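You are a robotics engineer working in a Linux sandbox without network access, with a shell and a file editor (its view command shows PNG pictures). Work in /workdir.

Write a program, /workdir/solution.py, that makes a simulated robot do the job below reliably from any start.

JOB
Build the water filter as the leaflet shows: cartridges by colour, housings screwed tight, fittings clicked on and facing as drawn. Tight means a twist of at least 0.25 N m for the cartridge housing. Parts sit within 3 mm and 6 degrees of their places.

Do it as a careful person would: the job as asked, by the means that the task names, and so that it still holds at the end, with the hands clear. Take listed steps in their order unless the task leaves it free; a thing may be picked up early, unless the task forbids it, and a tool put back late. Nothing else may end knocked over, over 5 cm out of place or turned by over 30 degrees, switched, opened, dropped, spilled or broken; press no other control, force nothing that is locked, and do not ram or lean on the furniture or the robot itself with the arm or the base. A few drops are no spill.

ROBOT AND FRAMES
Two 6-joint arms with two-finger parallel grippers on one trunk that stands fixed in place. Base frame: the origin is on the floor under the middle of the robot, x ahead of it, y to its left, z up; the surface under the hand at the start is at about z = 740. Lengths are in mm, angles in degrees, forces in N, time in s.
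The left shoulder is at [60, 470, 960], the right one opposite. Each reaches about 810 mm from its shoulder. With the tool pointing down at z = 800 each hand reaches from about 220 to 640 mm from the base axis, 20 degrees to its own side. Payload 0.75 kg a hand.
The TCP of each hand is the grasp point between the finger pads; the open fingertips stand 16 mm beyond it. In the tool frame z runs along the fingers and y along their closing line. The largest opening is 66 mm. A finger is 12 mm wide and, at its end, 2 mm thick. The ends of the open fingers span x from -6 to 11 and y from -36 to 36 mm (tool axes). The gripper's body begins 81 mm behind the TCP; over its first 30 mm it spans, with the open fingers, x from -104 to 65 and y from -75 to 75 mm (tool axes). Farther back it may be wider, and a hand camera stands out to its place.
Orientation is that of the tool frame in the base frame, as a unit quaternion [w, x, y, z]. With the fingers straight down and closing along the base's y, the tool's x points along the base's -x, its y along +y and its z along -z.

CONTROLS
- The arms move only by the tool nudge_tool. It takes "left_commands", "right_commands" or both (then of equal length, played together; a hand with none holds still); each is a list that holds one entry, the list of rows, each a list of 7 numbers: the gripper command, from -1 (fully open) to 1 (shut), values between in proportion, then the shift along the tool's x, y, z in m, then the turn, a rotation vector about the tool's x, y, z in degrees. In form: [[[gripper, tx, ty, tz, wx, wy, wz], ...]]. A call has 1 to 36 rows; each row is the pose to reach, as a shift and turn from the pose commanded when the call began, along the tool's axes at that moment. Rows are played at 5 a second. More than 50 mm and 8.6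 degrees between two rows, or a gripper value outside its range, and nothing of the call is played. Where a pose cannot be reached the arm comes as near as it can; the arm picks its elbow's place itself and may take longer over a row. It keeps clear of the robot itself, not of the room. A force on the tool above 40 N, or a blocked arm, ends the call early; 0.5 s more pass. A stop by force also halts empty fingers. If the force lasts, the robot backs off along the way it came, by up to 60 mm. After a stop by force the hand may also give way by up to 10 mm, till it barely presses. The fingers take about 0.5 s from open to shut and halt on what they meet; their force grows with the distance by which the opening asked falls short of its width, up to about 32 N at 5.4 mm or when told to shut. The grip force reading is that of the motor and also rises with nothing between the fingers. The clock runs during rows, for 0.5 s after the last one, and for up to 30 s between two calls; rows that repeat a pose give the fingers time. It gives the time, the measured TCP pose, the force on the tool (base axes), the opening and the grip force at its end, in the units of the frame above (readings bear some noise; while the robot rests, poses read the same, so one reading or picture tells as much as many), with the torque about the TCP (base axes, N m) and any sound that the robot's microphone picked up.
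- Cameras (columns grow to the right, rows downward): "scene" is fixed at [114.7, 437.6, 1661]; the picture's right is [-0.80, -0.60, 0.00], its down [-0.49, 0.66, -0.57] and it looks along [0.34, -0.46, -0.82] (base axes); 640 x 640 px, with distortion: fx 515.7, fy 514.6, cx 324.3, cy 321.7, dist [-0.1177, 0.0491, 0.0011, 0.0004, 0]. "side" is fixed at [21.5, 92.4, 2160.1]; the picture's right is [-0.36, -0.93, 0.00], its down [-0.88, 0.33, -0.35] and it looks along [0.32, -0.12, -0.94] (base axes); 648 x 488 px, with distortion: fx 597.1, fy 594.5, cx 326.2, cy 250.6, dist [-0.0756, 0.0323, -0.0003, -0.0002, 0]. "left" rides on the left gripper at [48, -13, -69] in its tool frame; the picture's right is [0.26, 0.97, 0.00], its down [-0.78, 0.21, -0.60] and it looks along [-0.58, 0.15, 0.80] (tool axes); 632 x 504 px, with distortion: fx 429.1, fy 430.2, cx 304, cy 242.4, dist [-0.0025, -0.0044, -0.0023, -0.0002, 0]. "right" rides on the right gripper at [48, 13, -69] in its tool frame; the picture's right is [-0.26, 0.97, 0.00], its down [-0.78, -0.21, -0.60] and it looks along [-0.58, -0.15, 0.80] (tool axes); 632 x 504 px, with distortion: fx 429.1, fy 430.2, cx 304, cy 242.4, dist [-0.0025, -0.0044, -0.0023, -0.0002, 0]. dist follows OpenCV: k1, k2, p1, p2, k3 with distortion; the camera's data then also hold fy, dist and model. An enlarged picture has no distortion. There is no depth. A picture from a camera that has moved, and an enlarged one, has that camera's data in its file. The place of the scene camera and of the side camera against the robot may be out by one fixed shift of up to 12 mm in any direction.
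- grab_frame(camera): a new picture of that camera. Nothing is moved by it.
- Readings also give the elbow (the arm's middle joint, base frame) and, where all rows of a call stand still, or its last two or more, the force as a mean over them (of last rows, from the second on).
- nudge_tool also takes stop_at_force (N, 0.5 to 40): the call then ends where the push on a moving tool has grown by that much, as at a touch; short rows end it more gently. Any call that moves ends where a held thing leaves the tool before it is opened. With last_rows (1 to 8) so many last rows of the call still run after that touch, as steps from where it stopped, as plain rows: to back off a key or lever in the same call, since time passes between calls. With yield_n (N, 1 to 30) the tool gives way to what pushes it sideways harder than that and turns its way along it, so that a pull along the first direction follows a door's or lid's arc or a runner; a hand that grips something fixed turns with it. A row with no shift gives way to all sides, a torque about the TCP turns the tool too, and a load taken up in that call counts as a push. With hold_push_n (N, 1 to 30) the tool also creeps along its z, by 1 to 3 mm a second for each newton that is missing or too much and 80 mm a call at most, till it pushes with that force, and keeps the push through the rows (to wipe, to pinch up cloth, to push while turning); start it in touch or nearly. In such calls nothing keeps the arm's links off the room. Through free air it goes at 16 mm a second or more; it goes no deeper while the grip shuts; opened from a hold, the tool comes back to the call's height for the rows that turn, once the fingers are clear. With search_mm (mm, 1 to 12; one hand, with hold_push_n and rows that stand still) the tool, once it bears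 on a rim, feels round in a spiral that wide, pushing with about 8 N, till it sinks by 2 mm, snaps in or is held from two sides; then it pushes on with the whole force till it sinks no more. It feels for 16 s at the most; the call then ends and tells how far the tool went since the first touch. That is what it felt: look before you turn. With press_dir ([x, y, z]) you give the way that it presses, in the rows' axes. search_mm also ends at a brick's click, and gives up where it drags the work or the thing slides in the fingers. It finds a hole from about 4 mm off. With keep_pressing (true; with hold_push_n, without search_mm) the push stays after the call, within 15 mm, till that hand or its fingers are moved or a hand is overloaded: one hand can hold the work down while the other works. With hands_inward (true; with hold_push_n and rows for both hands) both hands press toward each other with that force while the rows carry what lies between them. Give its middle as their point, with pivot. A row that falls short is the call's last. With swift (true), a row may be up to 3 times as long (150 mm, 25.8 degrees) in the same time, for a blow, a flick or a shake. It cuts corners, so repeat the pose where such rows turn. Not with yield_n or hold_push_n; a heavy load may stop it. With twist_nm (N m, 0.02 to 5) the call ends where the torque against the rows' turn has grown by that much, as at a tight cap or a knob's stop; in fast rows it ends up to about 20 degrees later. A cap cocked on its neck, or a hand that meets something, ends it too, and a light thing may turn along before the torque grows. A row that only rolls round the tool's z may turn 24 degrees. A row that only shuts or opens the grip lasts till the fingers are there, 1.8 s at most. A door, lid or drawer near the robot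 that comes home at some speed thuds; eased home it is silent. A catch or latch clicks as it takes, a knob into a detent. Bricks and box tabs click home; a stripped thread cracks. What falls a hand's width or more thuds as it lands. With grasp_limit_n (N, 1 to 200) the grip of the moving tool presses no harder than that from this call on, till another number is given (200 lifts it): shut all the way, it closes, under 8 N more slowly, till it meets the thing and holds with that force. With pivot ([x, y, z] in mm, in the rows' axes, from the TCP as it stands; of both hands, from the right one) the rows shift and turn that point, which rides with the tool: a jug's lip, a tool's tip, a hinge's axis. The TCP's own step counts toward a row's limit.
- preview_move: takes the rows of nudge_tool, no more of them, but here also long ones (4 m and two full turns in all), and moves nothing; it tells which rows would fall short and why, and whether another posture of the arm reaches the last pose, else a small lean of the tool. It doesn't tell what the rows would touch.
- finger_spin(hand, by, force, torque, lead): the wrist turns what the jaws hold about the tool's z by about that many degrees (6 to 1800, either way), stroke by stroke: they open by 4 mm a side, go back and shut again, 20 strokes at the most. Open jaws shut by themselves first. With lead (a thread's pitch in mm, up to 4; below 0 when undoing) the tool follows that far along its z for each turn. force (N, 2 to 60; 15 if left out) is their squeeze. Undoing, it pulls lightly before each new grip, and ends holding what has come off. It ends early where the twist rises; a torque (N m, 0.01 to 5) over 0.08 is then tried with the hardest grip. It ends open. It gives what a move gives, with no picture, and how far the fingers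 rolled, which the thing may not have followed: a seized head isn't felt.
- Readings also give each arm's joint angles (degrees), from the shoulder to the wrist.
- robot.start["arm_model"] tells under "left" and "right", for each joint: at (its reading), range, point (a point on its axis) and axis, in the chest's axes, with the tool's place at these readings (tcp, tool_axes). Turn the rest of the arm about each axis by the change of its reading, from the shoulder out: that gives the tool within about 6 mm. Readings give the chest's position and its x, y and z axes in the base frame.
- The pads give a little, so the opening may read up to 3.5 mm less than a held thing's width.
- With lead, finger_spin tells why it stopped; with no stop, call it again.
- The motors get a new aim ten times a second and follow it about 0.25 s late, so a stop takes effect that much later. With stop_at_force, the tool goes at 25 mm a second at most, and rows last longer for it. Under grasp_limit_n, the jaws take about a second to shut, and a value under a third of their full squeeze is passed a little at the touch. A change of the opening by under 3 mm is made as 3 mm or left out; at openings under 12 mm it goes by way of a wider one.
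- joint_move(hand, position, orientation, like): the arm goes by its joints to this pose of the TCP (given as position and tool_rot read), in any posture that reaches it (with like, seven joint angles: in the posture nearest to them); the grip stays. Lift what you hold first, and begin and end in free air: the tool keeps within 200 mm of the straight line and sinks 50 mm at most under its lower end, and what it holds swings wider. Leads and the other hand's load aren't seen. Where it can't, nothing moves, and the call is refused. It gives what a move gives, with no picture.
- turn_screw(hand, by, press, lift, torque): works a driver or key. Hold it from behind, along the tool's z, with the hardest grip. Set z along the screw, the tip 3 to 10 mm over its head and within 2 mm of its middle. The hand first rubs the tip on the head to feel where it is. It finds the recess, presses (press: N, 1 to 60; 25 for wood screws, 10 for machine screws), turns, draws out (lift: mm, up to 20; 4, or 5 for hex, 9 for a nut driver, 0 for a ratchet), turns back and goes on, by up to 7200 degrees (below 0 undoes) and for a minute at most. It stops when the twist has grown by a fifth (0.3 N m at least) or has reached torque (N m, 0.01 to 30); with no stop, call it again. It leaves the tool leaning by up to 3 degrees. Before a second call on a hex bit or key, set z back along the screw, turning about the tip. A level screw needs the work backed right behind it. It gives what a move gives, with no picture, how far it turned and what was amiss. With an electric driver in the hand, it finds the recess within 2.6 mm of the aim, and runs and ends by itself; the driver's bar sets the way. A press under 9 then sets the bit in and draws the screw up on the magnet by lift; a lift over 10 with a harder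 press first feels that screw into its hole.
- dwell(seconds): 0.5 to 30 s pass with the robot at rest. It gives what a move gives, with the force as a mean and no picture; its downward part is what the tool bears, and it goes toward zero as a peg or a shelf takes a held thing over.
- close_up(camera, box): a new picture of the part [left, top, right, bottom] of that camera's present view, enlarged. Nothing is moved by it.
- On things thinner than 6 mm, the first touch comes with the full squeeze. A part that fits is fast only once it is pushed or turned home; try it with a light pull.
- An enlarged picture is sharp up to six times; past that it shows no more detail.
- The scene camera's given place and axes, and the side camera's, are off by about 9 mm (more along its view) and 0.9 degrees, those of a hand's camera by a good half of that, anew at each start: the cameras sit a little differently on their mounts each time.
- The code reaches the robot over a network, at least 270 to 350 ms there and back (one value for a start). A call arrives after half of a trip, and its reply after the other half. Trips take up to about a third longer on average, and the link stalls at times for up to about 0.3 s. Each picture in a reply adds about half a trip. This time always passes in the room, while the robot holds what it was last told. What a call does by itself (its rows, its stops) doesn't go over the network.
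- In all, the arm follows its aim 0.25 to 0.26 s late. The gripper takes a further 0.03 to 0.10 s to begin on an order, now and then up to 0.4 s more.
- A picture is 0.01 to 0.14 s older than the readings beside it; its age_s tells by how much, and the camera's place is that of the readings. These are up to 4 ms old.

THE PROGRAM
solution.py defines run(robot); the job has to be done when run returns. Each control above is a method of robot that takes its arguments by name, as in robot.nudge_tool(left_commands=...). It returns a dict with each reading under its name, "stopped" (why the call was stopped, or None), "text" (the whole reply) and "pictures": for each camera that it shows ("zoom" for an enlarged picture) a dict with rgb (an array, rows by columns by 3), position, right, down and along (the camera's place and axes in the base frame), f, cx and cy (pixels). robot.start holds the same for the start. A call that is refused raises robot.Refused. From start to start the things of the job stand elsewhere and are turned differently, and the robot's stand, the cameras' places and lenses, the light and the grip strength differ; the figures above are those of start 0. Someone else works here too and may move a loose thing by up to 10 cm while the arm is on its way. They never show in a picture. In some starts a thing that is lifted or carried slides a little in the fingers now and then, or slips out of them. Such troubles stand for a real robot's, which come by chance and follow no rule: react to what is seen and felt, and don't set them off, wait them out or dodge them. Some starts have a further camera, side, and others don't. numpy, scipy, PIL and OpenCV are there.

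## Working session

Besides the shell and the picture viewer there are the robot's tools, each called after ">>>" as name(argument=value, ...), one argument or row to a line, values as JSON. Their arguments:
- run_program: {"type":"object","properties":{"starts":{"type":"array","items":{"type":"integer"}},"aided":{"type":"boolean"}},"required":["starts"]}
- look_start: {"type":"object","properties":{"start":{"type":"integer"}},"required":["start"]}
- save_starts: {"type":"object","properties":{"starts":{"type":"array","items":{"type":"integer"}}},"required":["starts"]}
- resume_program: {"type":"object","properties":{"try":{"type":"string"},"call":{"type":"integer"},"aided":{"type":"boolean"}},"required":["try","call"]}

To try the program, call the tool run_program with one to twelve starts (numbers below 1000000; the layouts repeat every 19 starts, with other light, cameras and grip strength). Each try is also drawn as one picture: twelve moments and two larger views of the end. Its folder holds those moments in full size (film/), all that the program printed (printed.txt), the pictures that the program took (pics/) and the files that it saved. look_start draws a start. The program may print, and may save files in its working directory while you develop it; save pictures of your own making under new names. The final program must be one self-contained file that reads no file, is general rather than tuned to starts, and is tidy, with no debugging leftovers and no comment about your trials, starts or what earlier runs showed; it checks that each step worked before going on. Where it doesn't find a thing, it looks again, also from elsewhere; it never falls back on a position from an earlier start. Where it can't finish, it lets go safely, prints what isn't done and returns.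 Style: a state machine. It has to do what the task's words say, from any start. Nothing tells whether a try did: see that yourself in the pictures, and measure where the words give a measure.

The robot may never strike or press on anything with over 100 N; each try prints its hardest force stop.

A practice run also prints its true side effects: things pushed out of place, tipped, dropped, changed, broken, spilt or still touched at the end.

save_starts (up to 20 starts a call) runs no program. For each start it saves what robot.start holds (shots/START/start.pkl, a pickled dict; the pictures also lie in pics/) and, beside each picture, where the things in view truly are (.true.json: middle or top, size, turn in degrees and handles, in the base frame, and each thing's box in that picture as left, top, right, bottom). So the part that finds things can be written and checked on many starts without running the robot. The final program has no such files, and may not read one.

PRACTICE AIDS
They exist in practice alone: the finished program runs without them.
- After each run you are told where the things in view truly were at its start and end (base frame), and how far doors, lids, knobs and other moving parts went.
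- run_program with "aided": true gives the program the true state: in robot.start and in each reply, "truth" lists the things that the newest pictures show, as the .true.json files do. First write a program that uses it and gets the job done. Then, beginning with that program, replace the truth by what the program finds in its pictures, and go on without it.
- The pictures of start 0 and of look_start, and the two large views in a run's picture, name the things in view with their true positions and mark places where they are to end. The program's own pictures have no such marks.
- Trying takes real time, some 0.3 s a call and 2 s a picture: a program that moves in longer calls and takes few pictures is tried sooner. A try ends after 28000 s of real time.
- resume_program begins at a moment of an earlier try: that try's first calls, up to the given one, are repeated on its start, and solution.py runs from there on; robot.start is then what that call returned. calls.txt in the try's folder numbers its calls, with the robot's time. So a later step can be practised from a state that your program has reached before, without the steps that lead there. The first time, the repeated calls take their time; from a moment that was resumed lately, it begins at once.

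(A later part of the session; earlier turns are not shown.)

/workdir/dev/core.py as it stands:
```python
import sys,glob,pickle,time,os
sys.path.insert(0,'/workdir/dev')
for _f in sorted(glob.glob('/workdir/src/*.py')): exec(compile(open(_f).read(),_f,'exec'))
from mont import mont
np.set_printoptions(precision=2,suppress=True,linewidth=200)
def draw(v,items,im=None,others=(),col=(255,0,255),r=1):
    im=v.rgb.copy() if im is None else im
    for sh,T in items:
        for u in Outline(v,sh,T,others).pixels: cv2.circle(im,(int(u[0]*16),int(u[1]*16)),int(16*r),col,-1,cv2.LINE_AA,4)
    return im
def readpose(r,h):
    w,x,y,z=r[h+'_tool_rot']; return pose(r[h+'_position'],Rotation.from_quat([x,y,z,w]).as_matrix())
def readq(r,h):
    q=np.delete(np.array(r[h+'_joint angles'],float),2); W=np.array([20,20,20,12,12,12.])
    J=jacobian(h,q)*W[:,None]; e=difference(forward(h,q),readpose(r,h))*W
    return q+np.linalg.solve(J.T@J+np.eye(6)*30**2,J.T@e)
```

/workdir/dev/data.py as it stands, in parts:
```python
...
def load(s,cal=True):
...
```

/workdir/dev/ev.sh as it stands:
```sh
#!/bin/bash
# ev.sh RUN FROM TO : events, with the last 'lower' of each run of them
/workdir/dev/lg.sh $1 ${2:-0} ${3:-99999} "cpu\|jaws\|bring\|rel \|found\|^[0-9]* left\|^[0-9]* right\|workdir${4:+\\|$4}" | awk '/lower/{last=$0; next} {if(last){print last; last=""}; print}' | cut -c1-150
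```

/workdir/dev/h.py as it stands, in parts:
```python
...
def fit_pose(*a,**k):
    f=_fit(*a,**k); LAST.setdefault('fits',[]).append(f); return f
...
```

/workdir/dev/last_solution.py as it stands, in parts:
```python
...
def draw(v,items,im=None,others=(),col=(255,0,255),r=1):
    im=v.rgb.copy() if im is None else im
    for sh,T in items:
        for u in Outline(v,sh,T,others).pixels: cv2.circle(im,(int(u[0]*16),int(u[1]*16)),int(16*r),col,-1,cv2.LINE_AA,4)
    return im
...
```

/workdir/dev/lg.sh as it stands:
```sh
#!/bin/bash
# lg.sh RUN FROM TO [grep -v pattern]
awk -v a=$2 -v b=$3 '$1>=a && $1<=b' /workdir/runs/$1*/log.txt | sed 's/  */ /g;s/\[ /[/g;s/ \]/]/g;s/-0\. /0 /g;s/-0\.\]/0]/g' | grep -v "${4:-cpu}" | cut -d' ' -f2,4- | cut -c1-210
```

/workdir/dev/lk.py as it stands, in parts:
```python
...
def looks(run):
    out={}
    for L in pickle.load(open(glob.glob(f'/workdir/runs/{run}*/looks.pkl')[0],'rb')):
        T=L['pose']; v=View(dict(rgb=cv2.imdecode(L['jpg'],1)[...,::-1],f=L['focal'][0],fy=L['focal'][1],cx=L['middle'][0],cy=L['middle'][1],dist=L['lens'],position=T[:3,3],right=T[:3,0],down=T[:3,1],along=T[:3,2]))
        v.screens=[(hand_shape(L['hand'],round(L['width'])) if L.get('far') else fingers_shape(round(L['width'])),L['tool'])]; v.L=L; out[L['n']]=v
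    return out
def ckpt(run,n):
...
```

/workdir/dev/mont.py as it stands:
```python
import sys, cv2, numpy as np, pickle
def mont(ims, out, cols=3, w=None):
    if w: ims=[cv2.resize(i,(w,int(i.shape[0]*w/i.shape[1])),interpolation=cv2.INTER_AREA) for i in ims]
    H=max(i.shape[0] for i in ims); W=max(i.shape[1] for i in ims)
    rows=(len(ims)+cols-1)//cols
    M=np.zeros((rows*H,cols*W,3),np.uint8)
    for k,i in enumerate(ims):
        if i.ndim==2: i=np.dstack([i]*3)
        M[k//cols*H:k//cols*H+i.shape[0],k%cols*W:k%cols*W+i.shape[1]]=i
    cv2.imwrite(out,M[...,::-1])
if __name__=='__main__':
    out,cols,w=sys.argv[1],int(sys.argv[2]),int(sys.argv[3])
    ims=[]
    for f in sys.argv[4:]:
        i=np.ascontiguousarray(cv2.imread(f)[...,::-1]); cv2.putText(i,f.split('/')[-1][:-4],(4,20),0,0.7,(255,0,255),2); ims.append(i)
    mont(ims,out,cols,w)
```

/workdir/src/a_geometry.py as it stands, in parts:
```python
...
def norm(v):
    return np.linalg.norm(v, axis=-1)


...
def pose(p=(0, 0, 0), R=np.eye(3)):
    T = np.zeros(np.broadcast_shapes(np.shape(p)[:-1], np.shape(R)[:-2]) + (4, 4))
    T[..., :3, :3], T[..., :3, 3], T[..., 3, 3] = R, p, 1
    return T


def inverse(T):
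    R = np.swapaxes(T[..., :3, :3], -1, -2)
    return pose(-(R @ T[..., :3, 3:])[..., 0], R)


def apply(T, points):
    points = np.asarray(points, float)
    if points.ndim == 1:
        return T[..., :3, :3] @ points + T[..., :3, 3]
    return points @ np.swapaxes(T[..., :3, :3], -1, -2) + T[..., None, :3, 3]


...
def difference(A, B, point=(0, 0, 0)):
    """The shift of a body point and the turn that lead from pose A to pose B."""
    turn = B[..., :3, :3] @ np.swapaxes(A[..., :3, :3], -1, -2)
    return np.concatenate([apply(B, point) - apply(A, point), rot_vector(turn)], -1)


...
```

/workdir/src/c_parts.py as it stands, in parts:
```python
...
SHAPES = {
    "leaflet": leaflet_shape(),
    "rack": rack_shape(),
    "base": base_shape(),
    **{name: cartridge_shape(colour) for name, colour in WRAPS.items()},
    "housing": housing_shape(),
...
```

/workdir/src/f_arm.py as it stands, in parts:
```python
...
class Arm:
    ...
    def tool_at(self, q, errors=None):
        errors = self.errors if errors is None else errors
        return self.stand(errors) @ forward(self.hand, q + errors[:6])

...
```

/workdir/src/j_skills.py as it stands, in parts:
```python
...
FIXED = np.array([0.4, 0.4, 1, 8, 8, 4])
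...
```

```bash
cd /workdir/dev; ls ../runs/043_start37/c05* ../runs/043_start37/c06*; cat > t17.py <<'E'
from lk import *
run,c,a,b=sys.argv[1],*map(int,sys.argv[2:5])
arms,W,_=ckpt(run,c)
np.set_printoptions(precision=1)
for h,k,t,a0,aims,q0,q,ok,F,M in pickle.load(open(glob.glob(f'/workdir/runs/{run}*/fr.pkl')[0],'rb')):
    if a<=k<=b:
        T=arms[h].tool_at(q); print(k,h[0],len(aims),'tcp',T[:3,3],'q',q,'q-aim',q-aims[-1],'F',F)
E
python3 t17.py 043_start37 $(ls ../runs/043_start37/c0[45]* | tail -1 | sed 's/.*c0\(.*\).pkl/\1/') 593 616 | sed 's/  */ /g'; dev/lg.sh 043_start37 560 588 cpu 2>/dev/null;  ./lg.sh 043_start37 560 588 cpu
```

```text
../runs/043_start37/c0535.pkl
../runs/043_start37/c0623.pkl
../runs/043_start37/c0655.pkl
593 l 8 tcp [460.2 93.2 880.2] q [ 42.7 45. 53.8 3.5 79.8 -21.9] q-aim [ 0.2 2.9 0.7 -0.3 0.3 0.6] F [ -7.5 5. -15.9]
594 l 1 tcp [460.1 93.3 880.1] q [ 42.7 45. 53.9 3.5 79.8 -21.9] q-aim [ 0.1 2.3 0.5 -0.1 0.2 0.1] F [ -7.2 4.6 -16.2]
595 l 3 tcp [460.1 93.3 882.5] q [ 42.7 45.1 53.3 3.6 80.4 -21.9] q-aim [ 0. 2.4 -0. -0. 0.8 0. ] F [-4. 3. -3.2]
597 l 39 tcp [460.4 92.3 889.3] q [ 42.7 44. 54. 3.8 79.8 157.7] q-aim [-0. 2.3 0.2 -0.1 0.4 -0.1] F [ 2.2 -2.6 -1.5]
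598 l 4 tcp [459.7 90.3 885.1] q [ 43. 44.7 53.4 3.5 79.9 157.9] q-aim [ 0.1 0.3 -0.3 -0.3 0.5 0.4] F [ 1.5 -1.3 2.1]
599 l 5 tcp [462.1 93.1 886.6] q [ 42.5 44.6 53.4 3.9 80. 157.5] q-aim [-0.4 0.2 -0.3 0. 0.6 -0. ] F [ 1.2 -1.5 3.8]
600 l 4 tcp [461.2 92.3 884.6] q [ 42.7 44.4 54.1 3.6 79.3 157.5] q-aim [-0.2 0. 0.3 -0.2 -0.1 -0. ] F [ 3.1 -1.3 2.8]
601 l 5 tcp [460.8 92.3 884. ] q [ 42.7 44.5 54.2 3.7 79.3 157.5] q-aim [-0.2 0.2 0.2 -0.1 0. 0. ] F [-4.9 5.8 1.9]
602 l 8 tcp [460.8 92.1 883.5] q [ 42.7 45.1 53.1 3.6 80.3 128.1] q-aim [-0.1 0.3 0.1 -0.2 0.4 0.6] F [-11.1 11.1 5.2]
603 l 9 tcp [460.3 92.4 883.6] q [42.7 44.6 53.9 3.7 79.6 97.8] q-aim [-0.1 2.5 -0.1 -0.1 0.2 0.3] F [-1.1 2. -8.9]
604 l 9 tcp [460.1 92.2 882.8] q [42.7 45. 53.3 3.7 80.2 68. ] q-aim [-0.1 0.2 0.3 -0.1 0.7 0.5] F [-9.8 10.8 3.9]
605 l 9 tcp [459.9 92.9 883. ] q [42.7 44.7 53.9 3.6 79.8 38.1] q-aim [-0.1 2.6 -0. -0.2 0.3 0.6] F [-0.5 1.5 -6.3]
606 l 9 tcp [460.2 92.9 882.2] q [42.7 45.1 53.4 3.6 80.2 7.7] q-aim [-0.1 0.3 0.3 -0.2 0.8 0.2] F [-9.3 8.4 4.2]
607 l 9 tcp [460.3 93.3 882.4] q [ 42.7 44.8 53.9 3.5 79.7 -22.3] q-aim [-0.1 2.6 -0.1 -0.3 0.3 0.2] F [ 0.6 -0.5 -5.5]
608 l 1 tcp [460.1 93.4 882.4] q [ 42.7 44.7 54. 3.5 79.7 -22.2] q-aim [-0. 2.1 0.2 -0.1 0.2 0.2] F [ -7.8 7.8 -12.4]
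609 l 3 tcp [460.3 93.1 883.8] q [ 42.7 44.7 53.7 3.5 80. -22.2] q-aim [-0. 2.1 -0.1 -0.1 0.4 0.2] F [-3.9 4.5 -3.2]
611 l 39 tcp [462. 89.4 881.3] q [ 42.8 45.4 52.9 3.8 79.6 157.7] q-aim [ 0. 1. 0.1 -0.1 0.2 -0.1] F [-6.4 6.4 -0.7]
612 l 5 tcp [461.1 89.3 881.9] q [ 42.8 45.3 53. 3.8 79.8 157.9] q-aim [-0. 0.9 -0.8 -0. 0.4 0.4] F [ 2.7 -2.2 2.9]
613 l 5 tcp [460.1 92.6 879.2] q [ 42.8 45.6 52.9 3.6 80.6 157.9] q-aim [-0.1 1.2 -0.9 -0.3 1.1 0.4] F [-7.2 7.4 -0.5]
614 l 5 tcp [462.6 91.6 886.4] q [ 42.7 44.9 52.9 3.5 80.1 157.6] q-aim [-0.2 0.5 -0.9 -0.3 0.7 0.1] F [-0.8 0.7 0.6]
615 l 4 tcp [459.5 92.9 877.8] q [ 42.7 44.6 55.1 3.7 78.4 157.5] q-aim [-0.1 0.2 1.3 -0.1 -1. -0. ] F [ 3.8 -3.8 2.4]
616 l 1 tcp [459.2 93.3 877.6] q [ 42.7 44.6 55.2 3.7 78.5 157.5] q-aim [-0.1 1. 0.6 -0.1 0. 0. ] F [-4.7 5.6 -1.2]
560 lower 5.2 F0.0 [0.4 -1.8 5.6 -0.4 -0.1 -0.2] F [-4. -9.4 3.5] w 50.0
561 lower -0.3 F0.0 [-0.4 -0.1 1.5 0.1 0.3 0.] F [-2.6 -6.4 2.6] w 50.0
562 lower -2.0 F0.0 [0. 0. 1.4 0.1 0 -0.1] F [-7.2 -12.6 5.5] w 50.0
564 jaws 62.0 -> 62.2 [0.1 0 0.1]
565 TIGHTEN
568 jaws 66.0 -> 66.0 [0. 0.1 0.]
570 host housing q0.49 s1.00 n4 [-2.3 1.2 2.2 -0.5 0. 6.]
575 jaws 0 -> 54.4 [0.7 1. -1.5]
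581 turn (18, False) [12 9 8 9 12 5] F [13.9 -17.4 -1.8] lean 0.0 [465.7 94. 883.5] [-3.4 -4.4 -2.3]
583 jaws 66.0 -> 66.0 [-2.2 2.2 -1.6]
587 jaws 0 -> 54.4 [-1.9 -1.3 -1.2]
```

```bash
cd /workdir/dev; cat > t16.py <<'E'
from lk import *
ims=[]
for run,ns in (('043_start34',(378,393,407)),('043_start37',(570,627))):
    L=looks(run); ks=sorted(L)
    for n in ns:
        v=L[n]; th=[(k,P) for k,P in v.L['things'] if P is not None]
        H=min((P for k,P in th if k=='housing'),key=lambda P:norm(P[:2,3]-apply(v.L['tool'],Z*50)[:2])); B=th[0][1]
        oth=[(SHAPES[k],P) for k,P in th if P is not H]
        f=fit_pose([v],SHAPES['housing'],H,FIXED,oth,reach=5)
        g=fit_pose([v],SHAPES['base'],B,FIXED,[(SHAPES[k],P) for k,P in th[1:]],reach=5)
        print(n,'housing',round(f.quality,2),round(f.seen,2),difference(H,f.pose),'base',round(g.quality,2),round(g.seen,2),difference(H,g.pose@inverse(B)@H))
        ims.append(draw(v,[(SHAPES['housing'],H)],others=oth,r=1.3))
cv2.imwrite('../v/a.jpg',cv2.resize(np.vstack([np.hstack(ims[:3]),np.hstack(ims[3:]+ims[-1:])]),None,fx=.75,fy=.75,interpolation=cv2.INTER_AREA)[...,::-1])
E
python3 t16.py
```

```text
378 housing 0.27 0.54 [ 0.34  0.85  0.22 -0.05 -0.05 -0.  ] base 0.91 0.04 [ 0.56  0.15  0.37  0.07 -0.03 -0.07]
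393 housing 0.49 0.57 [ 0.25  4.01  1.97 -0.1   0.31 -0.  ] base 0.92 0.04 [ 0.28 -0.18  0.09  0.01 -0.03 -0.01]
407 housing 0.34 0.54 [ 0.05 -0.04  0.07  0.    0.02 -0.  ] base 0.9 0.03 [ 0.16  0.06  0.1   0.02 -0.   -0.02]
570 housing 0.44 1.0 [-2.09  1.58  1.86 -0.37 -0.    0.  ] base 0.84 0.13 [ 0.17 -0.59  0.13 -0.02 -0.03 -0.05]
627 housing 0.49 0.98 [-0.77  1.06  0.78 -0.23 -0.18  0.  ] base 0.85 0.14 [-0.5   0.41 -0.32 -0.01  0.17  0.05]
```

View /workdir/v/a.jpg

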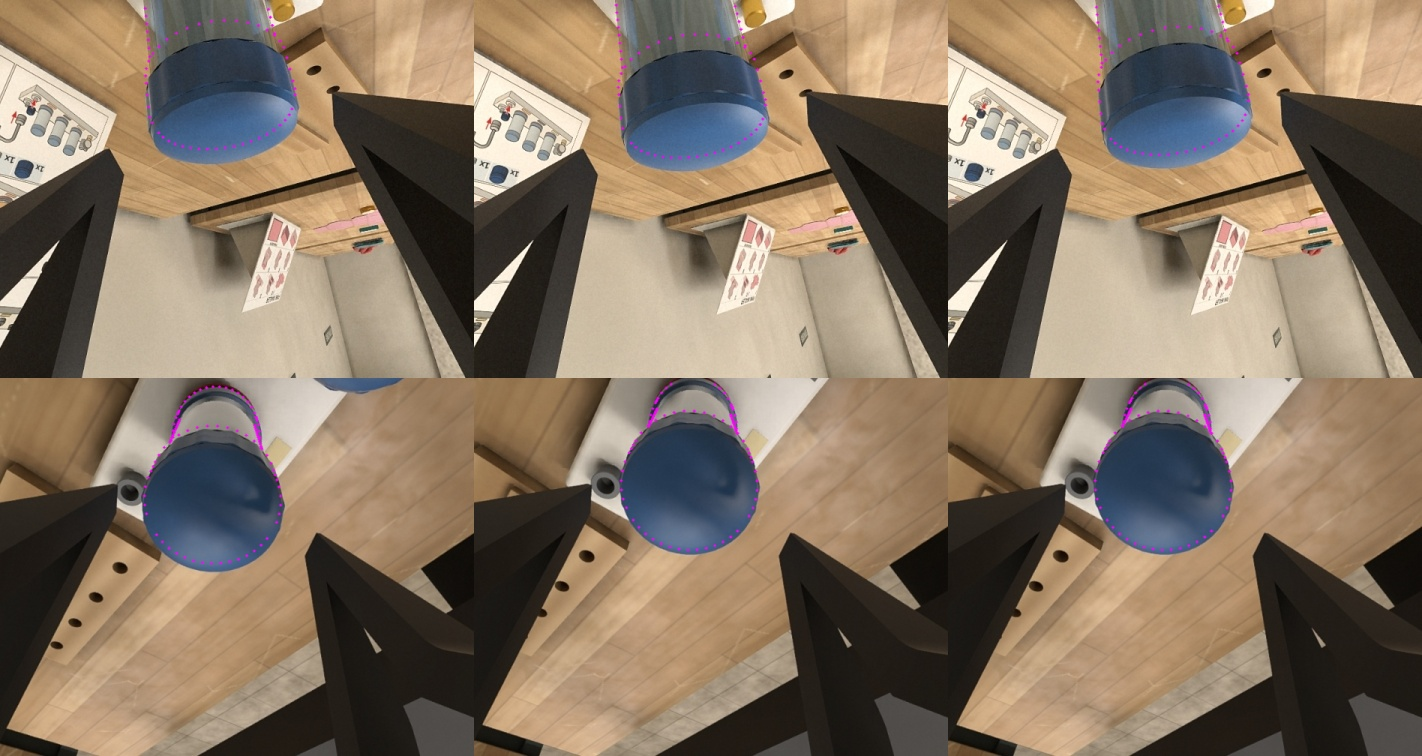

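```bash
cd /workdir/dev; ./lg.sh 043_start37 764 830 "cpu\|bring\|host\|rel" | cut -c1-150;  python3 t17.py 043_start37 782 786 791 | sed 's/  */ /g'; echo; ./ev.sh 043_start24 672 715;  ./ev.sh 043_start24 880 960 "host"
```

```text
764 check strainer True q0.96 s0.79 [0. -0.4 0.1 0.1 0.2 0.]
764 TRANSFER elbow left from [609. 106. 752.] tilt 89 at 22 lean 36 w 44.0 -> table [334. 544. 755.] tilt 90 lean 36 cost 12.4
765 jaws 56 -> 56.1 [-0.3 0.4 2.]
767 observe elbow q0.78 s1.00 n1 [-0.9 -1.3 0.9 0.4 -1.3 0.5]
772 jaws 0 -> 41.8 [-0.5 -0.4 0]
774 load elbow q0.90/0.92 s1.00 [0.6 0.1 0.1 0.2 0 -0.3] w 41.8
776 load elbow q0.64/0.64 s0.99 [0 -0.1 0.2 0.3 0.2 0] w 41.8
778 lower -3.0 F0.0 [1.1 0.3 -0.6 0. -0.1 0] F [1.5 -0.7 9.1] w 41.8
780 jaws 56 -> 55.8 [0 -0.3 -0.3]
782 observe elbow q0.63 s1.00 n12 [0.4 0 -0.2 -0.2 0.4 -0.2]
782 TRANSFER elbow left from [356. 536. 753.] tilt 90 at 13 lean 40 w 31.0 -> table [581. 552. 740.] tilt 0 lean 50 cost 5.6
783 jaws 43 -> 42.8 [5.3 -2. 4.]
785 observe elbow q0.69 s0.69 n12 [-0.9 -1.1 -0.8 -9.3 4.1 0.8]
790 !! stopped in row 1 (left hand): the force on the tool passed its limit at 40 N (the readings are from after the stop); the commanded pose is now 
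790 MISHAP pick stopped in row 1 (left hand): the force on the tool passed its limit at 40 N (the readings are from after the stop); the commanded pos
790 RECOVER
792 jaws 41.6 -> 41.5 [0 0 0]
798 locate q0.82 s0.62 [0.1 -0.4 0. 0.2 0. 0.1] 
798 TRANSFER elbow left from [356. 536. 751.] tilt 94 at 13 lean 44 w 31.0 -> table [581. 552. 740.] tilt 0 lean 50 cost 5.7
799 jaws 43 -> 41.5 [-0.4 -2.9 -0.1]
802 observe elbow q0.68 s0.69 n12 [3. -4.7 2.1 -0.4 -3.6 -4.3]
808 jaws 0 -> 29.6 [-1. -0.1 -0.1]
810 load elbow q0.88/0.88 s0.53 [0.7 0 -0.4 0. 0.1 -0.3] w 29.6
812 load elbow q0.14/0.57 s0.53 [1.4 2.7 1.8 -8.2 11.3 -0.3] w 29.6
814 lower -3.0 F0.0 [2.7 0.3 7.1 0.7 -0.6 -0.3] F [-14.7 1.1 18.8] w 29.6
816 jaws 43 -> 42.8 [0 -0.1 0.2]
818 observe elbow q0.65 s1.00 n6 [-0.7 1.9 0.3 -0.1 0 60.]
818 TRANSFER elbow left from [587. 541. 762.] tilt 0 at 26 lean 0 w 31.0 -> SEAT [478. 168. 770.] tilt 0 lean 0 cost 0.0
819 jaws 43 -> 42.8 [-0.5 0. 0.3]
821 observe elbow q0.47 s1.00 n6 [-0.6 -0.3 -0.1 0 0 -1.8]
824 jaws 0 -> 29.9 [-0.1 -0.2 -1.1]
826 load elbow q0.58/0.60 s0.90 [0.3 -0.3 -0.8 0.1 0. -0.1] w 29.9
828 load elbow q0.93 s0.91 [0 -0.1 -0.1 -0.1 0 0.] w 29.9
830 load elbow q0.92 s0.91 [0. 0 0. 0 0 0] w 29.9
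786 l 6 tcp [370.4 543.6 774.8] q [-9.1 43.5 93.3 -4.3 85.1 -5.3] q-aim [-0. 0.1 0. 0. -0.3 -0.2] F [ 0.3 -1. 2.1]
787 l 5 tcp [358.4 543. 760.7] q [-9.3 44. 96.2 -4.5 81.7 -5.3] q-aim [ 0.2 0.3 -0.9 0.2 0.6 -0.5] F [5.3 0.1 6.3]
788 l 4 tcp [359.5 543.6 761.1] q [-9.4 44. 95.9 -4.4 81.8 -5.3] q-aim [ 0.1 0.3 -1.2 0.2 0.7 -0.5] F [ 7.2 -0.7 12.1]
789 l 4 tcp [357.2 543. 759.8] q [-9.4 44. 96.5 -4.4 81.4 -5.4] q-aim [ 0.1 0.3 -0.6 0.3 0.3 -0.6] F [10.3 -1. 17. ]
790 l 6 tcp [355.6 543.6 760.6] q [-9.4 43.9 96.7 -4.7 81.6 -5.7] q-aim [ 0.2 0.2 -0.3 -0.1 0.4 -0.7] F [3.2 1. 5.9]
791 l 1 tcp [355.5 543.5 760.7] q [-9.4 43.9 96.7 -4.6 81.6 -5.8] q-aim [-0. 1.3 0.1 0.1 -0.1 -0.1] F [1.9 0. 4. ]

679 locate q0.73 s0.61 [0. 0.2 -0.4 -0.1 0 -0.1] 
679 TRANSFER housing right from [655. -540. 767.] tilt 90 at 96 lean 35 w 55.0 -> SEAT [578. -252. 778.] tilt 0 lean 55 cost 1.8
682 observe housing q0.66 s1.00 n11 [-0.5 0.1 0.7 -6.7 -3.8 0.3]
687 load housing q0.67/0.71 s1.00 [0.2 0.4 -0.5 0. 0 0.1] w 54.6
688 !! stopped in row 7 (right hand): the held thing left the tool; the commanded pose is now the measured one
688 MISHAP carry stopped in row 7 (right hand): the held thing left the tool; the commanded pose is now the measured one
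688 RECOVER
693 locate q0.86 s0.89 [0.2 -0.1 0.1 -0.1 0.5 -0.2] 
693 SEARCH
701 locate q0.00 s0.00 [0. 0. 0. 0. 0. 0.] 
701 check housing False q0.00 s0.00 [0. 0. 0. 0. 0. 0.]
701 find [('housing', [646.0, -573.0, 796.0])]
701 TRANSFER housing right from [646. -573. 796.] tilt 0 at 95 lean 15 w 55.0 -> SEAT [578. -252. 778.] tilt 0 lean 15 cost 0.2
705 observe housing q0.79 s1.00 n1 [0.1 0. -0.2 0 0 0.]
710 load housing q0.76/0.76 s1.00 [1. -0.1 0 -0.1 -0.2 0.] w 54.4
713 load housing q0.75/0.75 s1.00 [0.1 0 -0.5 -0.3 -0.3 0.] w 54.4
713 host base q0.87 s0.31 n1 [1. -0.1 0.7 -0.1 0 -0.2]
881 lower 8.4 F0.0 [1.4 0.8 14.4 0.2 0. -0.1] F [-0.5 -0.9 9.9] w 14.9
883 load gauge q0.64/0.73 s0.77 [0 0.1 0.3 0. 0.1 0.1] w 14.9
886 lower 6.7 F0.0 [4.1 0. 14.7 0.2 -0.7 -0.3] F [-12.7 -3.4 5.2] w 14.9
888 load gauge q0.66/0.72 s0.73 [0. 0.1 0.1 0.1 0. 0.1] w 14.9
892 lower 8.5 F0.0 [1.2 0.9 14.6 0.1 -0.2 -0.1] F [-1.9 -1.1 6.8] w 14.9
893 !! stopped in row 6 (right hand): it sank and bears again, or is held from two sides; the commanded pose is now the measured one the right tool we
893 SEEK [5.7 9.1 -16.4]
894 lower -2.0 F0.0 [1.5 10.6 1. 1. -0.5 0.1] F [14.5 7.4 -2.6] w 14.9
906 locate q0.70 s0.39 [-0.2 0.8 0 -0.1 0.1 0.1] 
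906 PIN gauge q0.25 s2.85 [1.8 2.1 3. -1.2 -1.2 -1.1]
906 MISHAP check the gauge is not on its pin
906 RECOVER
912 locate q0.80 s0.64 [0.4 0.7 -0.3 -0.3 0.2 0.1] 
912 SEARCH
921 locate q0.63 s0.71 [-0.1 0.8 -0.2 -0.1 0.1 -0.1] 
921 check gauge False q0.16 s0.93 [2.3 -1.4 1.9 0. -1. -1.5]
921 find [('gauge', [603.0, -295.0, 802.0])]
921 TRANSFER gauge right from [603. -295. 802.] tilt 0 at 44 lean 30 w 16.2 -> SEAT [602. -322. 770.] tilt 0 lean 30 cost 1.1
925 observe gauge q0.69 s0.96 n5 [-1. -0.6 -0.8 0 0. 1.7]
931 load gauge q0.61/0.69 s0.64 [0.6 0.2 -1.9 -0.2 -0.8 -0.8] w 14.9
933 load gauge q0.62/0.73 s0.90 [-0.4 0.1 -0.2 0. 0.2 0.2] w 14.9
935 load gauge q0.64/0.88 s0.86 [0.1 0.3 0.6 0.4 0.1 0.3] w 14.9
939 lower 9.2 F0.0 [0.8 0. 12.7 0.2 0. -0.1] F [1.6 -2. 7.1] w 14.9
941 load gauge q0.62/0.91 s0.86 [0.2 0.1 0.2 0.1 -0.1 0.1] w 14.9
946 lower -2.0 F0.0 [0.3 0.3 -1. 0.2 0.1 -0.3] F [3.4 -0.1 4.1] w 14.9
958 locate q0.61 s0.46 [-3.1 0.2 -0.2 -0.2 -0.1 1.6] moved
958 PIN gauge q0.88 s2.98 [-1.1 -0.7 0.2 -0.5 0.6 -1.4]
958 TRANSFER gauge right from [603. -321. 803.] tilt 1 at 44 lean 10 w 16.2 -> SEAT [604. -321. 770.] tilt 0 lean 10 cost 0.2
```

```bash
cd /workdir; python3 dev/mont.py v/a.jpg 3 480 runs/043_start37/p0767obs_elbow.jpg runs/043_start37/p0782obs_elbow.jpg runs/043_start37/p0785obs_elbow.jpg runs/043_start24/p068[0-9]*.jpg; ls runs/043_start24/p068[0-9]*.jpg runs/043_start24/p0906*
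```

```text
runs/043_start24/p0682obs_housing.jpg
runs/043_start24/p0687look_housing.jpg
runs/043_start24/p0906pin_gauge.jpg
```

View /workdir/v/a.jpg

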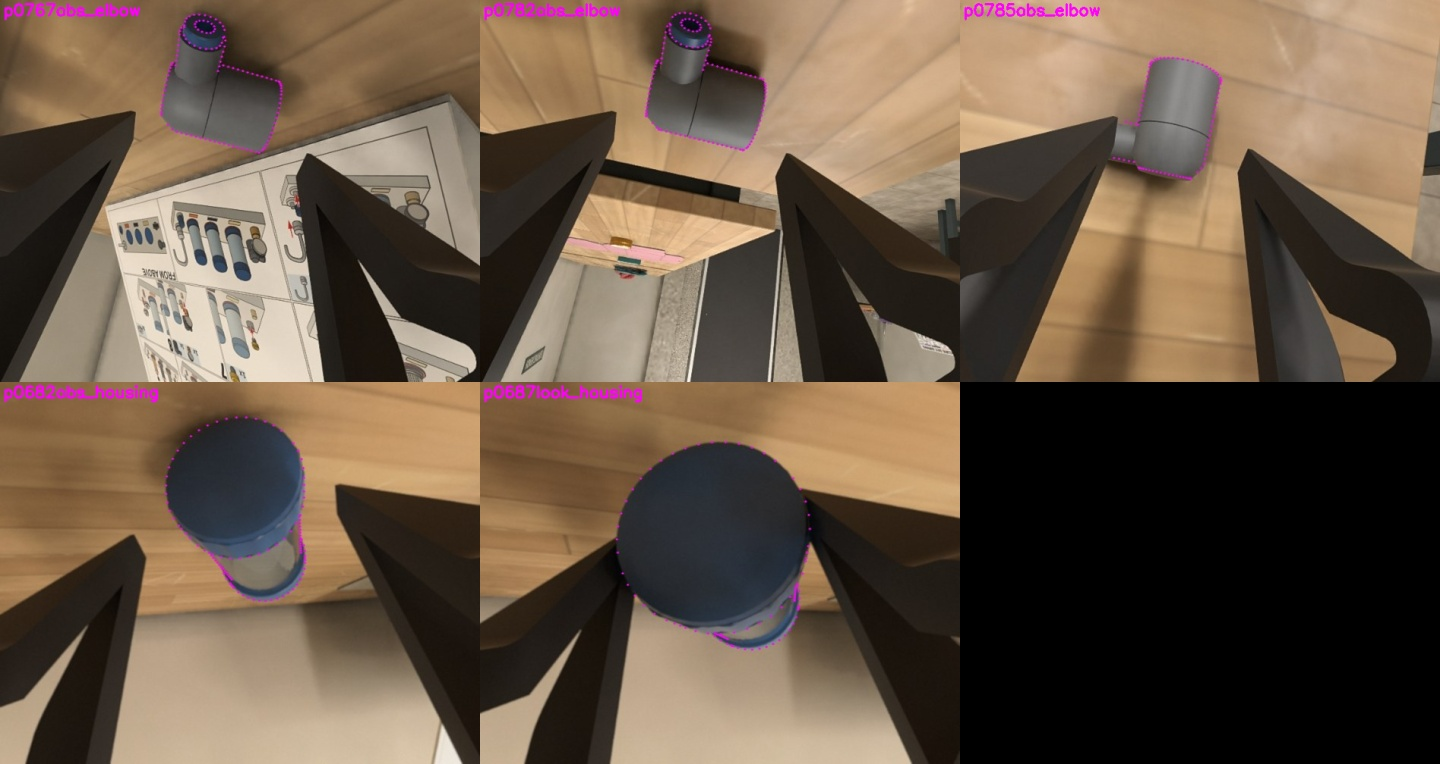

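```bash
cd /workdir/dev; python3 t17.py 043_start24 679 686 690 | sed 's/  */ /g'; ./lg.sh 043_start24 866 896 "cpu\|jaws" | cut -c1-120;  ./lg.sh 043_start24 931 946 "cpu\|jaws" | cut -c1-120; cd ..; python3 dev/mont.py v/a.jpg 3 500 runs/043_start24/p08{7,8}[0-9]look*.jpg  runs/043_start24/p093[35]look*.jpg runs/043_start24/p0941look*
```

```text
686 r 6 tcp [ 614.8 -560.9 798.8] q [-15.1 38.7 91.7 45.6 25. -85.9] q-aim [-0.1 2.9 -0.2 -0.6 0.2 0.4] F [ 6.6 -1.7 -4.1]
688 r 39 tcp [ 613.4 -559.6 931.9] q [-15.1 21.7 97.1 46.3 25. -87. ] q-aim [ -28. 6.1 0.7 -13.9 -9.4 -187.3] F [ 1.6 -0.4 -1. ]
689 r 1 tcp [ 613.4 -559.6 931.9] q [-15.1 21.7 97.1 46.3 25. -87. ] q-aim [ 0. 1.5 0.3 -0.1 0.1 -0. ] F [0.8 0. 0.7]
690 r 11 tcp [ 504.6 -320.3 919.2] q [ 4.2 22.7 94.7 42.6 62.9 -54. ] q-aim [-0.1 0.7 0.9 0.2 -0.3 0.1] F [-6.8 0. -0.6]
868 observe gauge q0.53 s1.00 n5 [-0.7 0.1 -0.6 0. 0.1 -0.4]
873 load gauge q0.65/0.73 s0.75 [-0.4 0.3 -0.1 -0.1 0.5 -0.9] w 14.9
876 load gauge q0.73/0.76 s0.71 [-0.1 0 0.1 0 0.2 0] w 14.9
876 host base q0.91 s0.08 n1 [-0.3 -0.1 0.9 -0.2 0. 0]
876 rel [-1.8 -0.7 37.1 0.4 0.8 -0.4]
877 bring [0. 0. 21.8] miss [-0.1 -0.5 -1.6 0. -0.1 -0.3] n 1
878 load gauge q0.56/0.76 s0.68 [0.4 -11.8 1.5 -15.1 -0.5 0] w 14.9
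878 host base q0.90 s0.07 n1 [0.5 -0.4 0.4 -0.1 0. 0.1]
878 rel [-0.7 -11.9 22.4 -15.2 -0.6 -0.4]
879 bring [0. 0. 19.3] miss [0.8 1.2 0.1 0.3 0 0.2] n 1
880 lower 13.9 F0.0 [0.5 0.6 14.5 0.1 0.1 0.3] F [2.3 0.6 5.3] w 14.9
881 lower 8.4 F0.0 [1.4 0.8 14.4 0.2 0. -0.1] F [-0.5 -0.9 9.9] w 14.9
883 load gauge q0.64/0.73 s0.77 [0 0.1 0.3 0. 0.1 0.1] w 14.9
883 host base q0.92 s0.09 n1 [0.1 0.1 0.4 -0.1 0. 0.1]
883 rel [-1.7 -0.5 21.4 0.3 0.7 0.1]
884 bring [0. 0. 19.3] miss [-1. -1.4 -1.6 -0.1 -0.1 -0.2] n 1
885 lower 12.2 F0.0 [1.1 -0.7 14.7 0.1 -0.4 -0.3] F [-10.5 -2.2 2.5] w 14.9
886 lower 6.7 F0.0 [4.1 0. 14.7 0.2 -0.7 -0.3] F [-12.7 -3.4 5.2] w 14.9
888 load gauge q0.66/0.72 s0.73 [0. 0.1 0.1 0.1 0. 0.1] w 14.9
888 host base q0.90 s0.09 n1 [0.3 0. 0.5 -0.1 0 0.1]
888 rel [0.8 0.4 22.7 0.2 0 -0.2]
890 bring [0. 0. 19.3] miss [1.4 -0.2 0.2 0.1 -0.1 -0.2] n 2
891 lower 14.0 F0.0 [0.6 0.4 14.8 -0.1 0 -0.3] F [3.5 -0.3 1.5] w 14.9
892 lower 8.5 F0.0 [1.2 0.9 14.6 0.1 -0.2 -0.1] F [-1.9 -1.1 6.8] w 14.9
893 !! stopped in row 6 (right hand): it sank and bears again, or is held from two sides; the commanded pose is now the 
893 SEEK [5.7 9.1 -16.4]
894 lower -2.0 F0.0 [1.5 10.6 1. 1. -0.5 0.1] F [14.5 7.4 -2.6] w 14.9
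931 load gauge q0.61/0.69 s0.64 [0.6 0.2 -1.9 -0.2 -0.8 -0.8] w 14.9
933 load gauge q0.62/0.73 s0.90 [-0.4 0.1 -0.2 0. 0.2 0.2] w 14.9
933 host base q0.86 s0.11 n1 [0 -0.2 0.4 -0.1 0 0.1]
933 rel [-3.4 -0.3 39.2 0.2 0.4 0.4]
934 bring [0. 0. 21.8] miss [0.2 0.3 -0.2 0.1 -0.1 0.3] n 1
935 load gauge q0.64/0.88 s0.86 [0.1 0.3 0.6 0.4 0.1 0.3] w 14.9
935 host base q0.86 s0.10 n1 [-0.1 0.3 0.8 -0.2 0. 0.3]
935 rel [-0.1 0 21.6 0.5 0. 0.4]
937 bring [0. 0. 19.3] miss [1.4 -0.9 0.9 0. 0. 0.1] n 2
938 lower 14.7 F0.0 [0.4 -0.4 15.5 0.1 0.1 -0.1] F [3.4 -0.3 1.1] w 14.9
939 lower 9.2 F0.0 [0.8 0. 12.7 0.2 0. -0.1] F [1.6 -2. 7.1] w 14.9
941 load gauge q0.62/0.91 s0.86 [0.2 0.1 0.2 0.1 -0.1 0.1] w 14.9
941 host base q0.88 s0.10 n1 [-0.1 -0.1 0.4 -0.1 0. 0.]
941 rel [1. 0.1 23.6 -0.2 -0.1 0.5]
942 bring [0. 0. 19.3] miss [-0.2 1.1 -0.3 -0.1 0.1 0.] n 1
943 lower 13.5 F0.0 [-0.2 -0.3 13.4 0. 0.1 0] F [3. 0.2 1.4] w 14.9
944 lower 8.0 F0.0 [0.3 -0.2 7.5 0.1 0.2 -0.2] F [1.4 -0.3 1.1] w 14.9
945 lower 2.5 F0.0 [0.6 0.5 2.7 0.2 0.2 -0.3] F [1.8 0.9 1.9] w 14.9
946 lower -2.0 F0.0 [0.3 0.3 -1. 0.2 0.1 -0.3] F [3.4 -0.1 4.1] w 14.9
```

View /workdir/v/a.jpg

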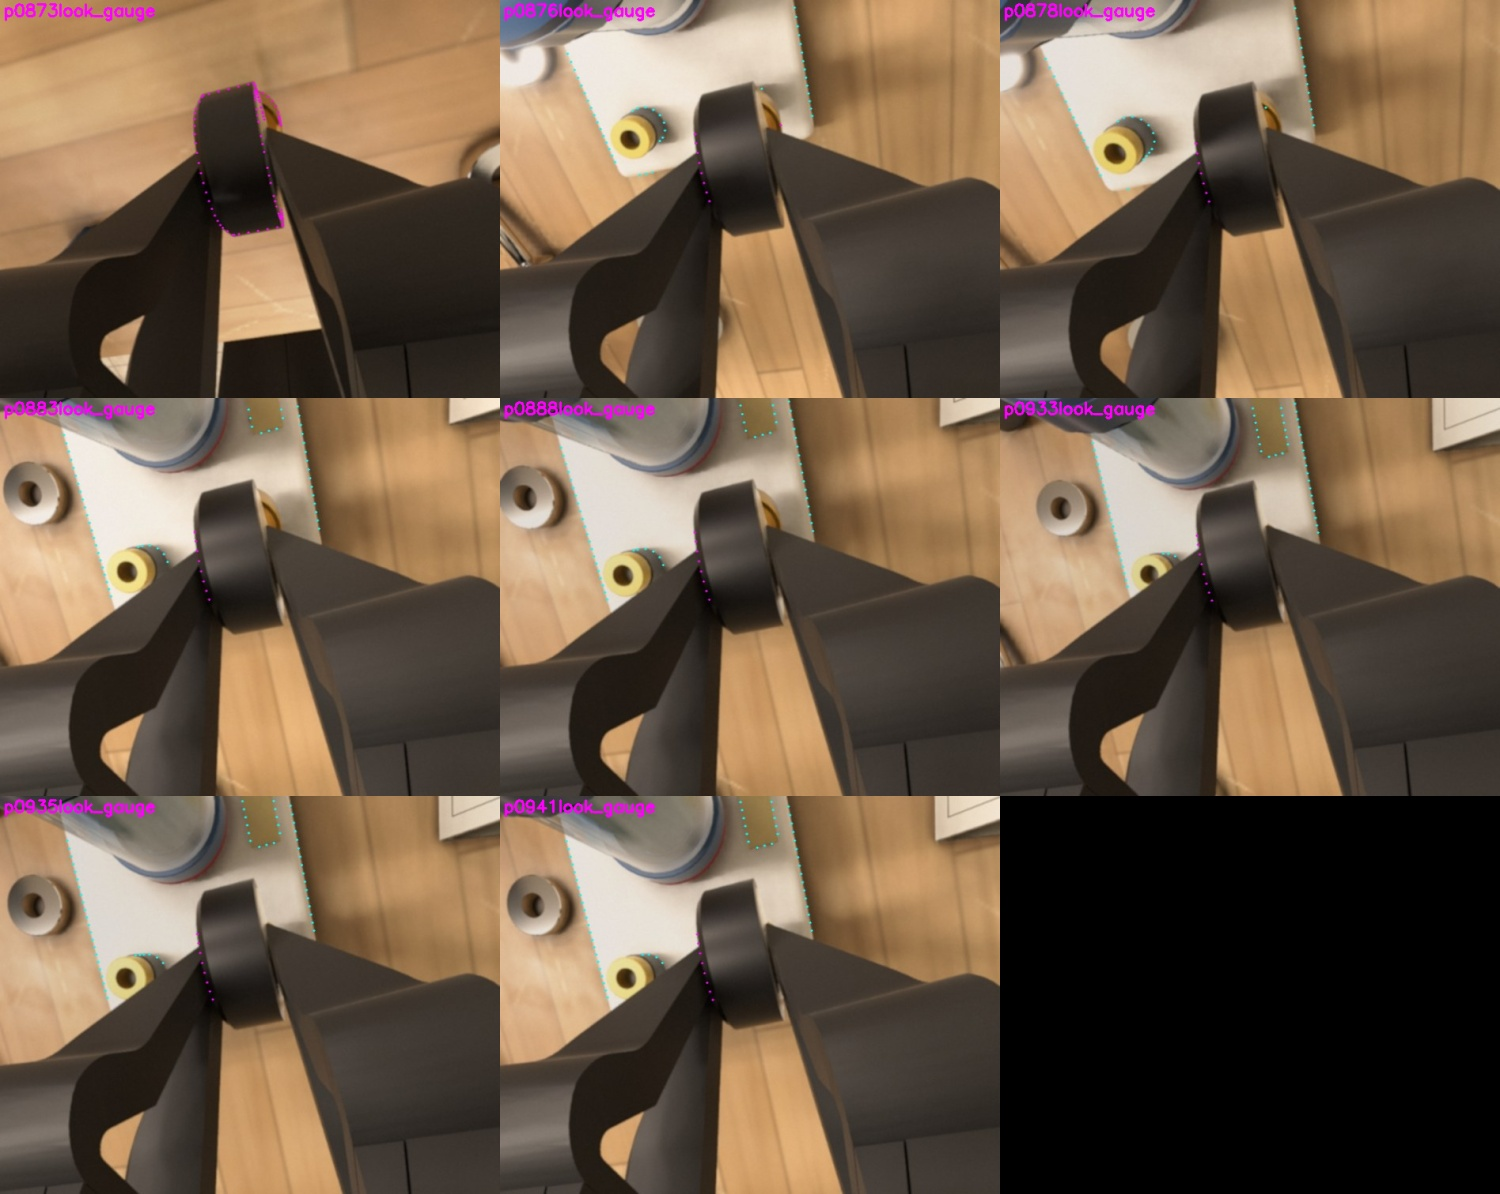

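```bash
cd /workdir/dev; ./lg.sh 043_start34 1111 1135 "cpu" | cut -c1-150; ./lg.sh 043_start34 800 810 "cpu" | cut -c1-150;  ./lg.sh 043_start37 1073 1092 "cpu" | cut -c1-150; ./lg.sh 043_start46 970 990 "cpu" | cut -c1-150; cd ..;  python3 dev/mont.py v/a.jpg 3 500 runs/043_start34/p080[37]*.jpg runs/043_start34/p11[12][0-9]{obs,look}*.jpg
```

```text
2631 q0.66 s0.31 [-1.5 0.8 -0.1 0 0.1 0.3] moved
2631 faucet q0.79 s3.27 [0.4 0 1.5 0.2 0.5 -1.4]
2631 faucet right from [584. -337. 846.] tilt 1 at 40 lean 10 w 10.8 -> SEAT [584. -309. 779.] tilt 0 lean 10 cost 0.9
2637 23 -> 22.9 [-0.8 -0.8 -0.3]
2644 faucet q0.00 s0.00 n0 [-556.4 336.7 -780.4 0.3 -0.6 92.1]
2650 0 -> 9.9 [0.2 0 -0.1]
2650
2650 faucet q0.00/0.91 s0.45 [0.6 -0.3 0.9 0.2 -0.4 -4.] w 9.9
2650 base q0.00 s0.00 n1 [0. 0. 0. 0. 0. 0.]
2650 [0.3 -1. 2.5 -0.2 0.1 -5.3]
2654 2.5 F0.0 [0.3 -0.7 2.7 -0.1 -0.1 -0.2] F [12.2 3.6 -2.2] w 9.9
2654 faucet q0.91 s0.44 [-0.1 -0.1 0.2 -0.2 0.2 -0.3] w 9.9
2654 base q0.00 s0.00 n1 [0. 0. 0. 0. 0. 0.]
2654 [0.2 -0.8 2.9 -0.3 0.1 -0.5]
2658 heard: snap
2658 -3.0 F12 [1.2 0.2 1.6 0. -0.3 -0.2] F [5. 2.6 23.1] w 9.9
2660 23 -> 22.9 [0.5 0. -0.6]
2672 q0.66 s0.28 [0.9 -0.3 0.5 0. 0.1 -0.1] 
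2672 cap right from [441. -653. 752.] tilt 0 at 12 lean 20 w 29 -> SEAT [524. -308. 779.] tilt 0 lean 20 cost 0.3
2675 41 -> 40.7 [-1.2 -0.2 -0.3]
2680 cap q0.64 s1.00 n5 [-0.6 2.7 -0.9 -24.5 120.2 115.4]
800 locate q0.87 s1.05 [0.3 0.8 0.3 0.1 -0.2 0.2] 
800 PIN elbow q0.93 s4.00 [-0.5 1.4 0.9 0.3 -0.4 -1.7]
800 TRANSFER elbow left from [591. 2. 793.] tilt 1 at 13 lean 60 w 31.0 -> SEAT [591. -7. 770.] tilt 0 lean 60 cost 7.0
801 jaws 43 -> 42.9 [-0.3 1.2 6.1]
803 observe elbow q0.73 s0.81 n6 [5.9 -5.4 -9.9 -109.2 -5.8 -102.7]
806 jaws 0 -> 29.9 [-0.4 -1.6 -0.5]
806 PUSH
807 load elbow q0.65/0.70 s0.87 [0 -0.1 0.7 0.3 -0.3 0.5] w 29.9
807 host base q0.63 s0.11 n1 [0 0.6 0.1 -0.1 0.1 0.]
807 rel [-0.8 1.2 1.7 0.7 -0.8 -0.5]
808 lower -3.0 F12 [0.3 -0.3 0.8 0.1 -0.4 0.2] F [-9.6 8.2 20.1] w 29.9
809 !! heard: snap
809 lower -3.0 F17 [0.2 -0.4 -0.2 -0.2 -0.5 0.2] F [-5.1 4.6 21.3] w 29.9
2549 q0.77 s0.86 [-0.5 0.1 0.1 -0.2 -0.2 0.1] 
2549 faucet q0.73 s4.00 [-0.1 -1.1 1. -0.4 0.4 1.1]
2549 faucet right from [522. -161. 845.] tilt 1 at 81 lean 10 w 10.8 -> SEAT [517. -133. 779.] tilt 0 lean 10 cost 1.2
2556 23 -> 22.8 [0.9 -0.7 0.3]
2560 faucet q0.00 s0.00 n0 [-494. 160.5 -780.2 0.6 0 81.6]
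2566 0 -> 9.9 [-0.2 -0.1 -0.4]
2566
2566 faucet q0.83 s0.62 [0 0.8 0 0.7 0.1 -0.2] w 9.9
2566 base q0.86 s0.09 n1 [0.2 -1.1 0.2 -0.1 0. 0.1]
2566 [0.1 0.4 0.8 0.2 0.2 0.9]
2569 -3.0 F12 [0.1 -0.1 -1.4 0.1 0.1 0.2] F [5.6 3.7 19.8] w 9.9
2571 -3.0 F17 [-0.7 -1.3 -4.9 0 0.2 -0.1] F [7.3 4. 20.7] w 9.9
2572 -5.9 F21 [-1. -1.3 -7.3 -0.1 0.3 -0.1] F [-1.8 -2.3 19.5] w 9.9
2574 -8.3 F24 [-1.7 -2.5 -13.4 -0.3 0.6 0.1] F [8.7 4.2 20.8] w 9.9
2575 -14.4 F24 [-1.4 -2.4 -13.8 -0.2 0.4 0.] F [10.5 7.4 16.1] w 9.9
2577 heard: snap
2577 -14.8 F24 [-1.7 -4.3 -21.9 -0.5 0.7 -0.1] F [5.1 2.3 18.6] w 9.9
2580 23 -> 22.8 [0.1 -0.5 0]
970 locate q0.65 s0.53 [-1. 0 0.5 0. -0.1 0.4] moved
970 PIN faucet q0.71 s3.16 [0.4 0.8 1.6 0.4 0.2 -0.1]
970 TRANSFER faucet right from [517. -182. 846.] tilt 0 at 52 lean 0 w 10.8 -> SEAT [517. -155. 779.] tilt 0 lean 0 cost 0.8
971 jaws 23 -> 22.7 [-0.5 -1.1 -0.5]
973 observe faucet q0.00 s0.00 n0 [-489.8 181.8 -780.5 -0.2 -0.4 89.9]
976 jaws 0 -> 9.7 [0.3 -0.4 -0.5]
976 PUSH
977 load faucet q0.74/0.75 s0.43 [0.7 -0.9 0.2 -0.6 0 0.] w 9.7
977 host base q0.95 s0.07 n1 [1.1 0. -0.2 0 0 -0.3]
977 rel [0.4 0 1.3 -0.8 0.4 0.3]
978 lower -3.0 F12 [-0.3 0.2 1.2 0.1 -0.1 0] F [10.2 7.8 9.] w 9.7
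979 lower -3.0 F17 [0.1 0.2 0.7 0.1 0 -0.2] F [-3.1 -1.5 20.4] w 9.7
980 lower -3.0 F21 [-0.4 -0.6 -3. 0. 0 -0.2] F [7.9 4.7 20.3] w 9.7
981 !! heard: snap
981 lower -4.0 F24 [-0.3 -0.6 -4.7 0. 0 -0.1] F [6.4 4.8 23.4] w 9.7
983 jaws 23 -> 22.7 [0. -0.1 0]
988 locate q0.76 s0.43 [1. -0.4 0.1 0.1 0.1 -0.3] 
988 TRANSFER cap right from [439. -413. 753.] tilt 0 at 12 lean 20 w 29 -> SEAT [457. -155. 779.] tilt 0 lean 20 cost 0.3
989 jaws 41 -> 40.7 [0 0.1 0]
```

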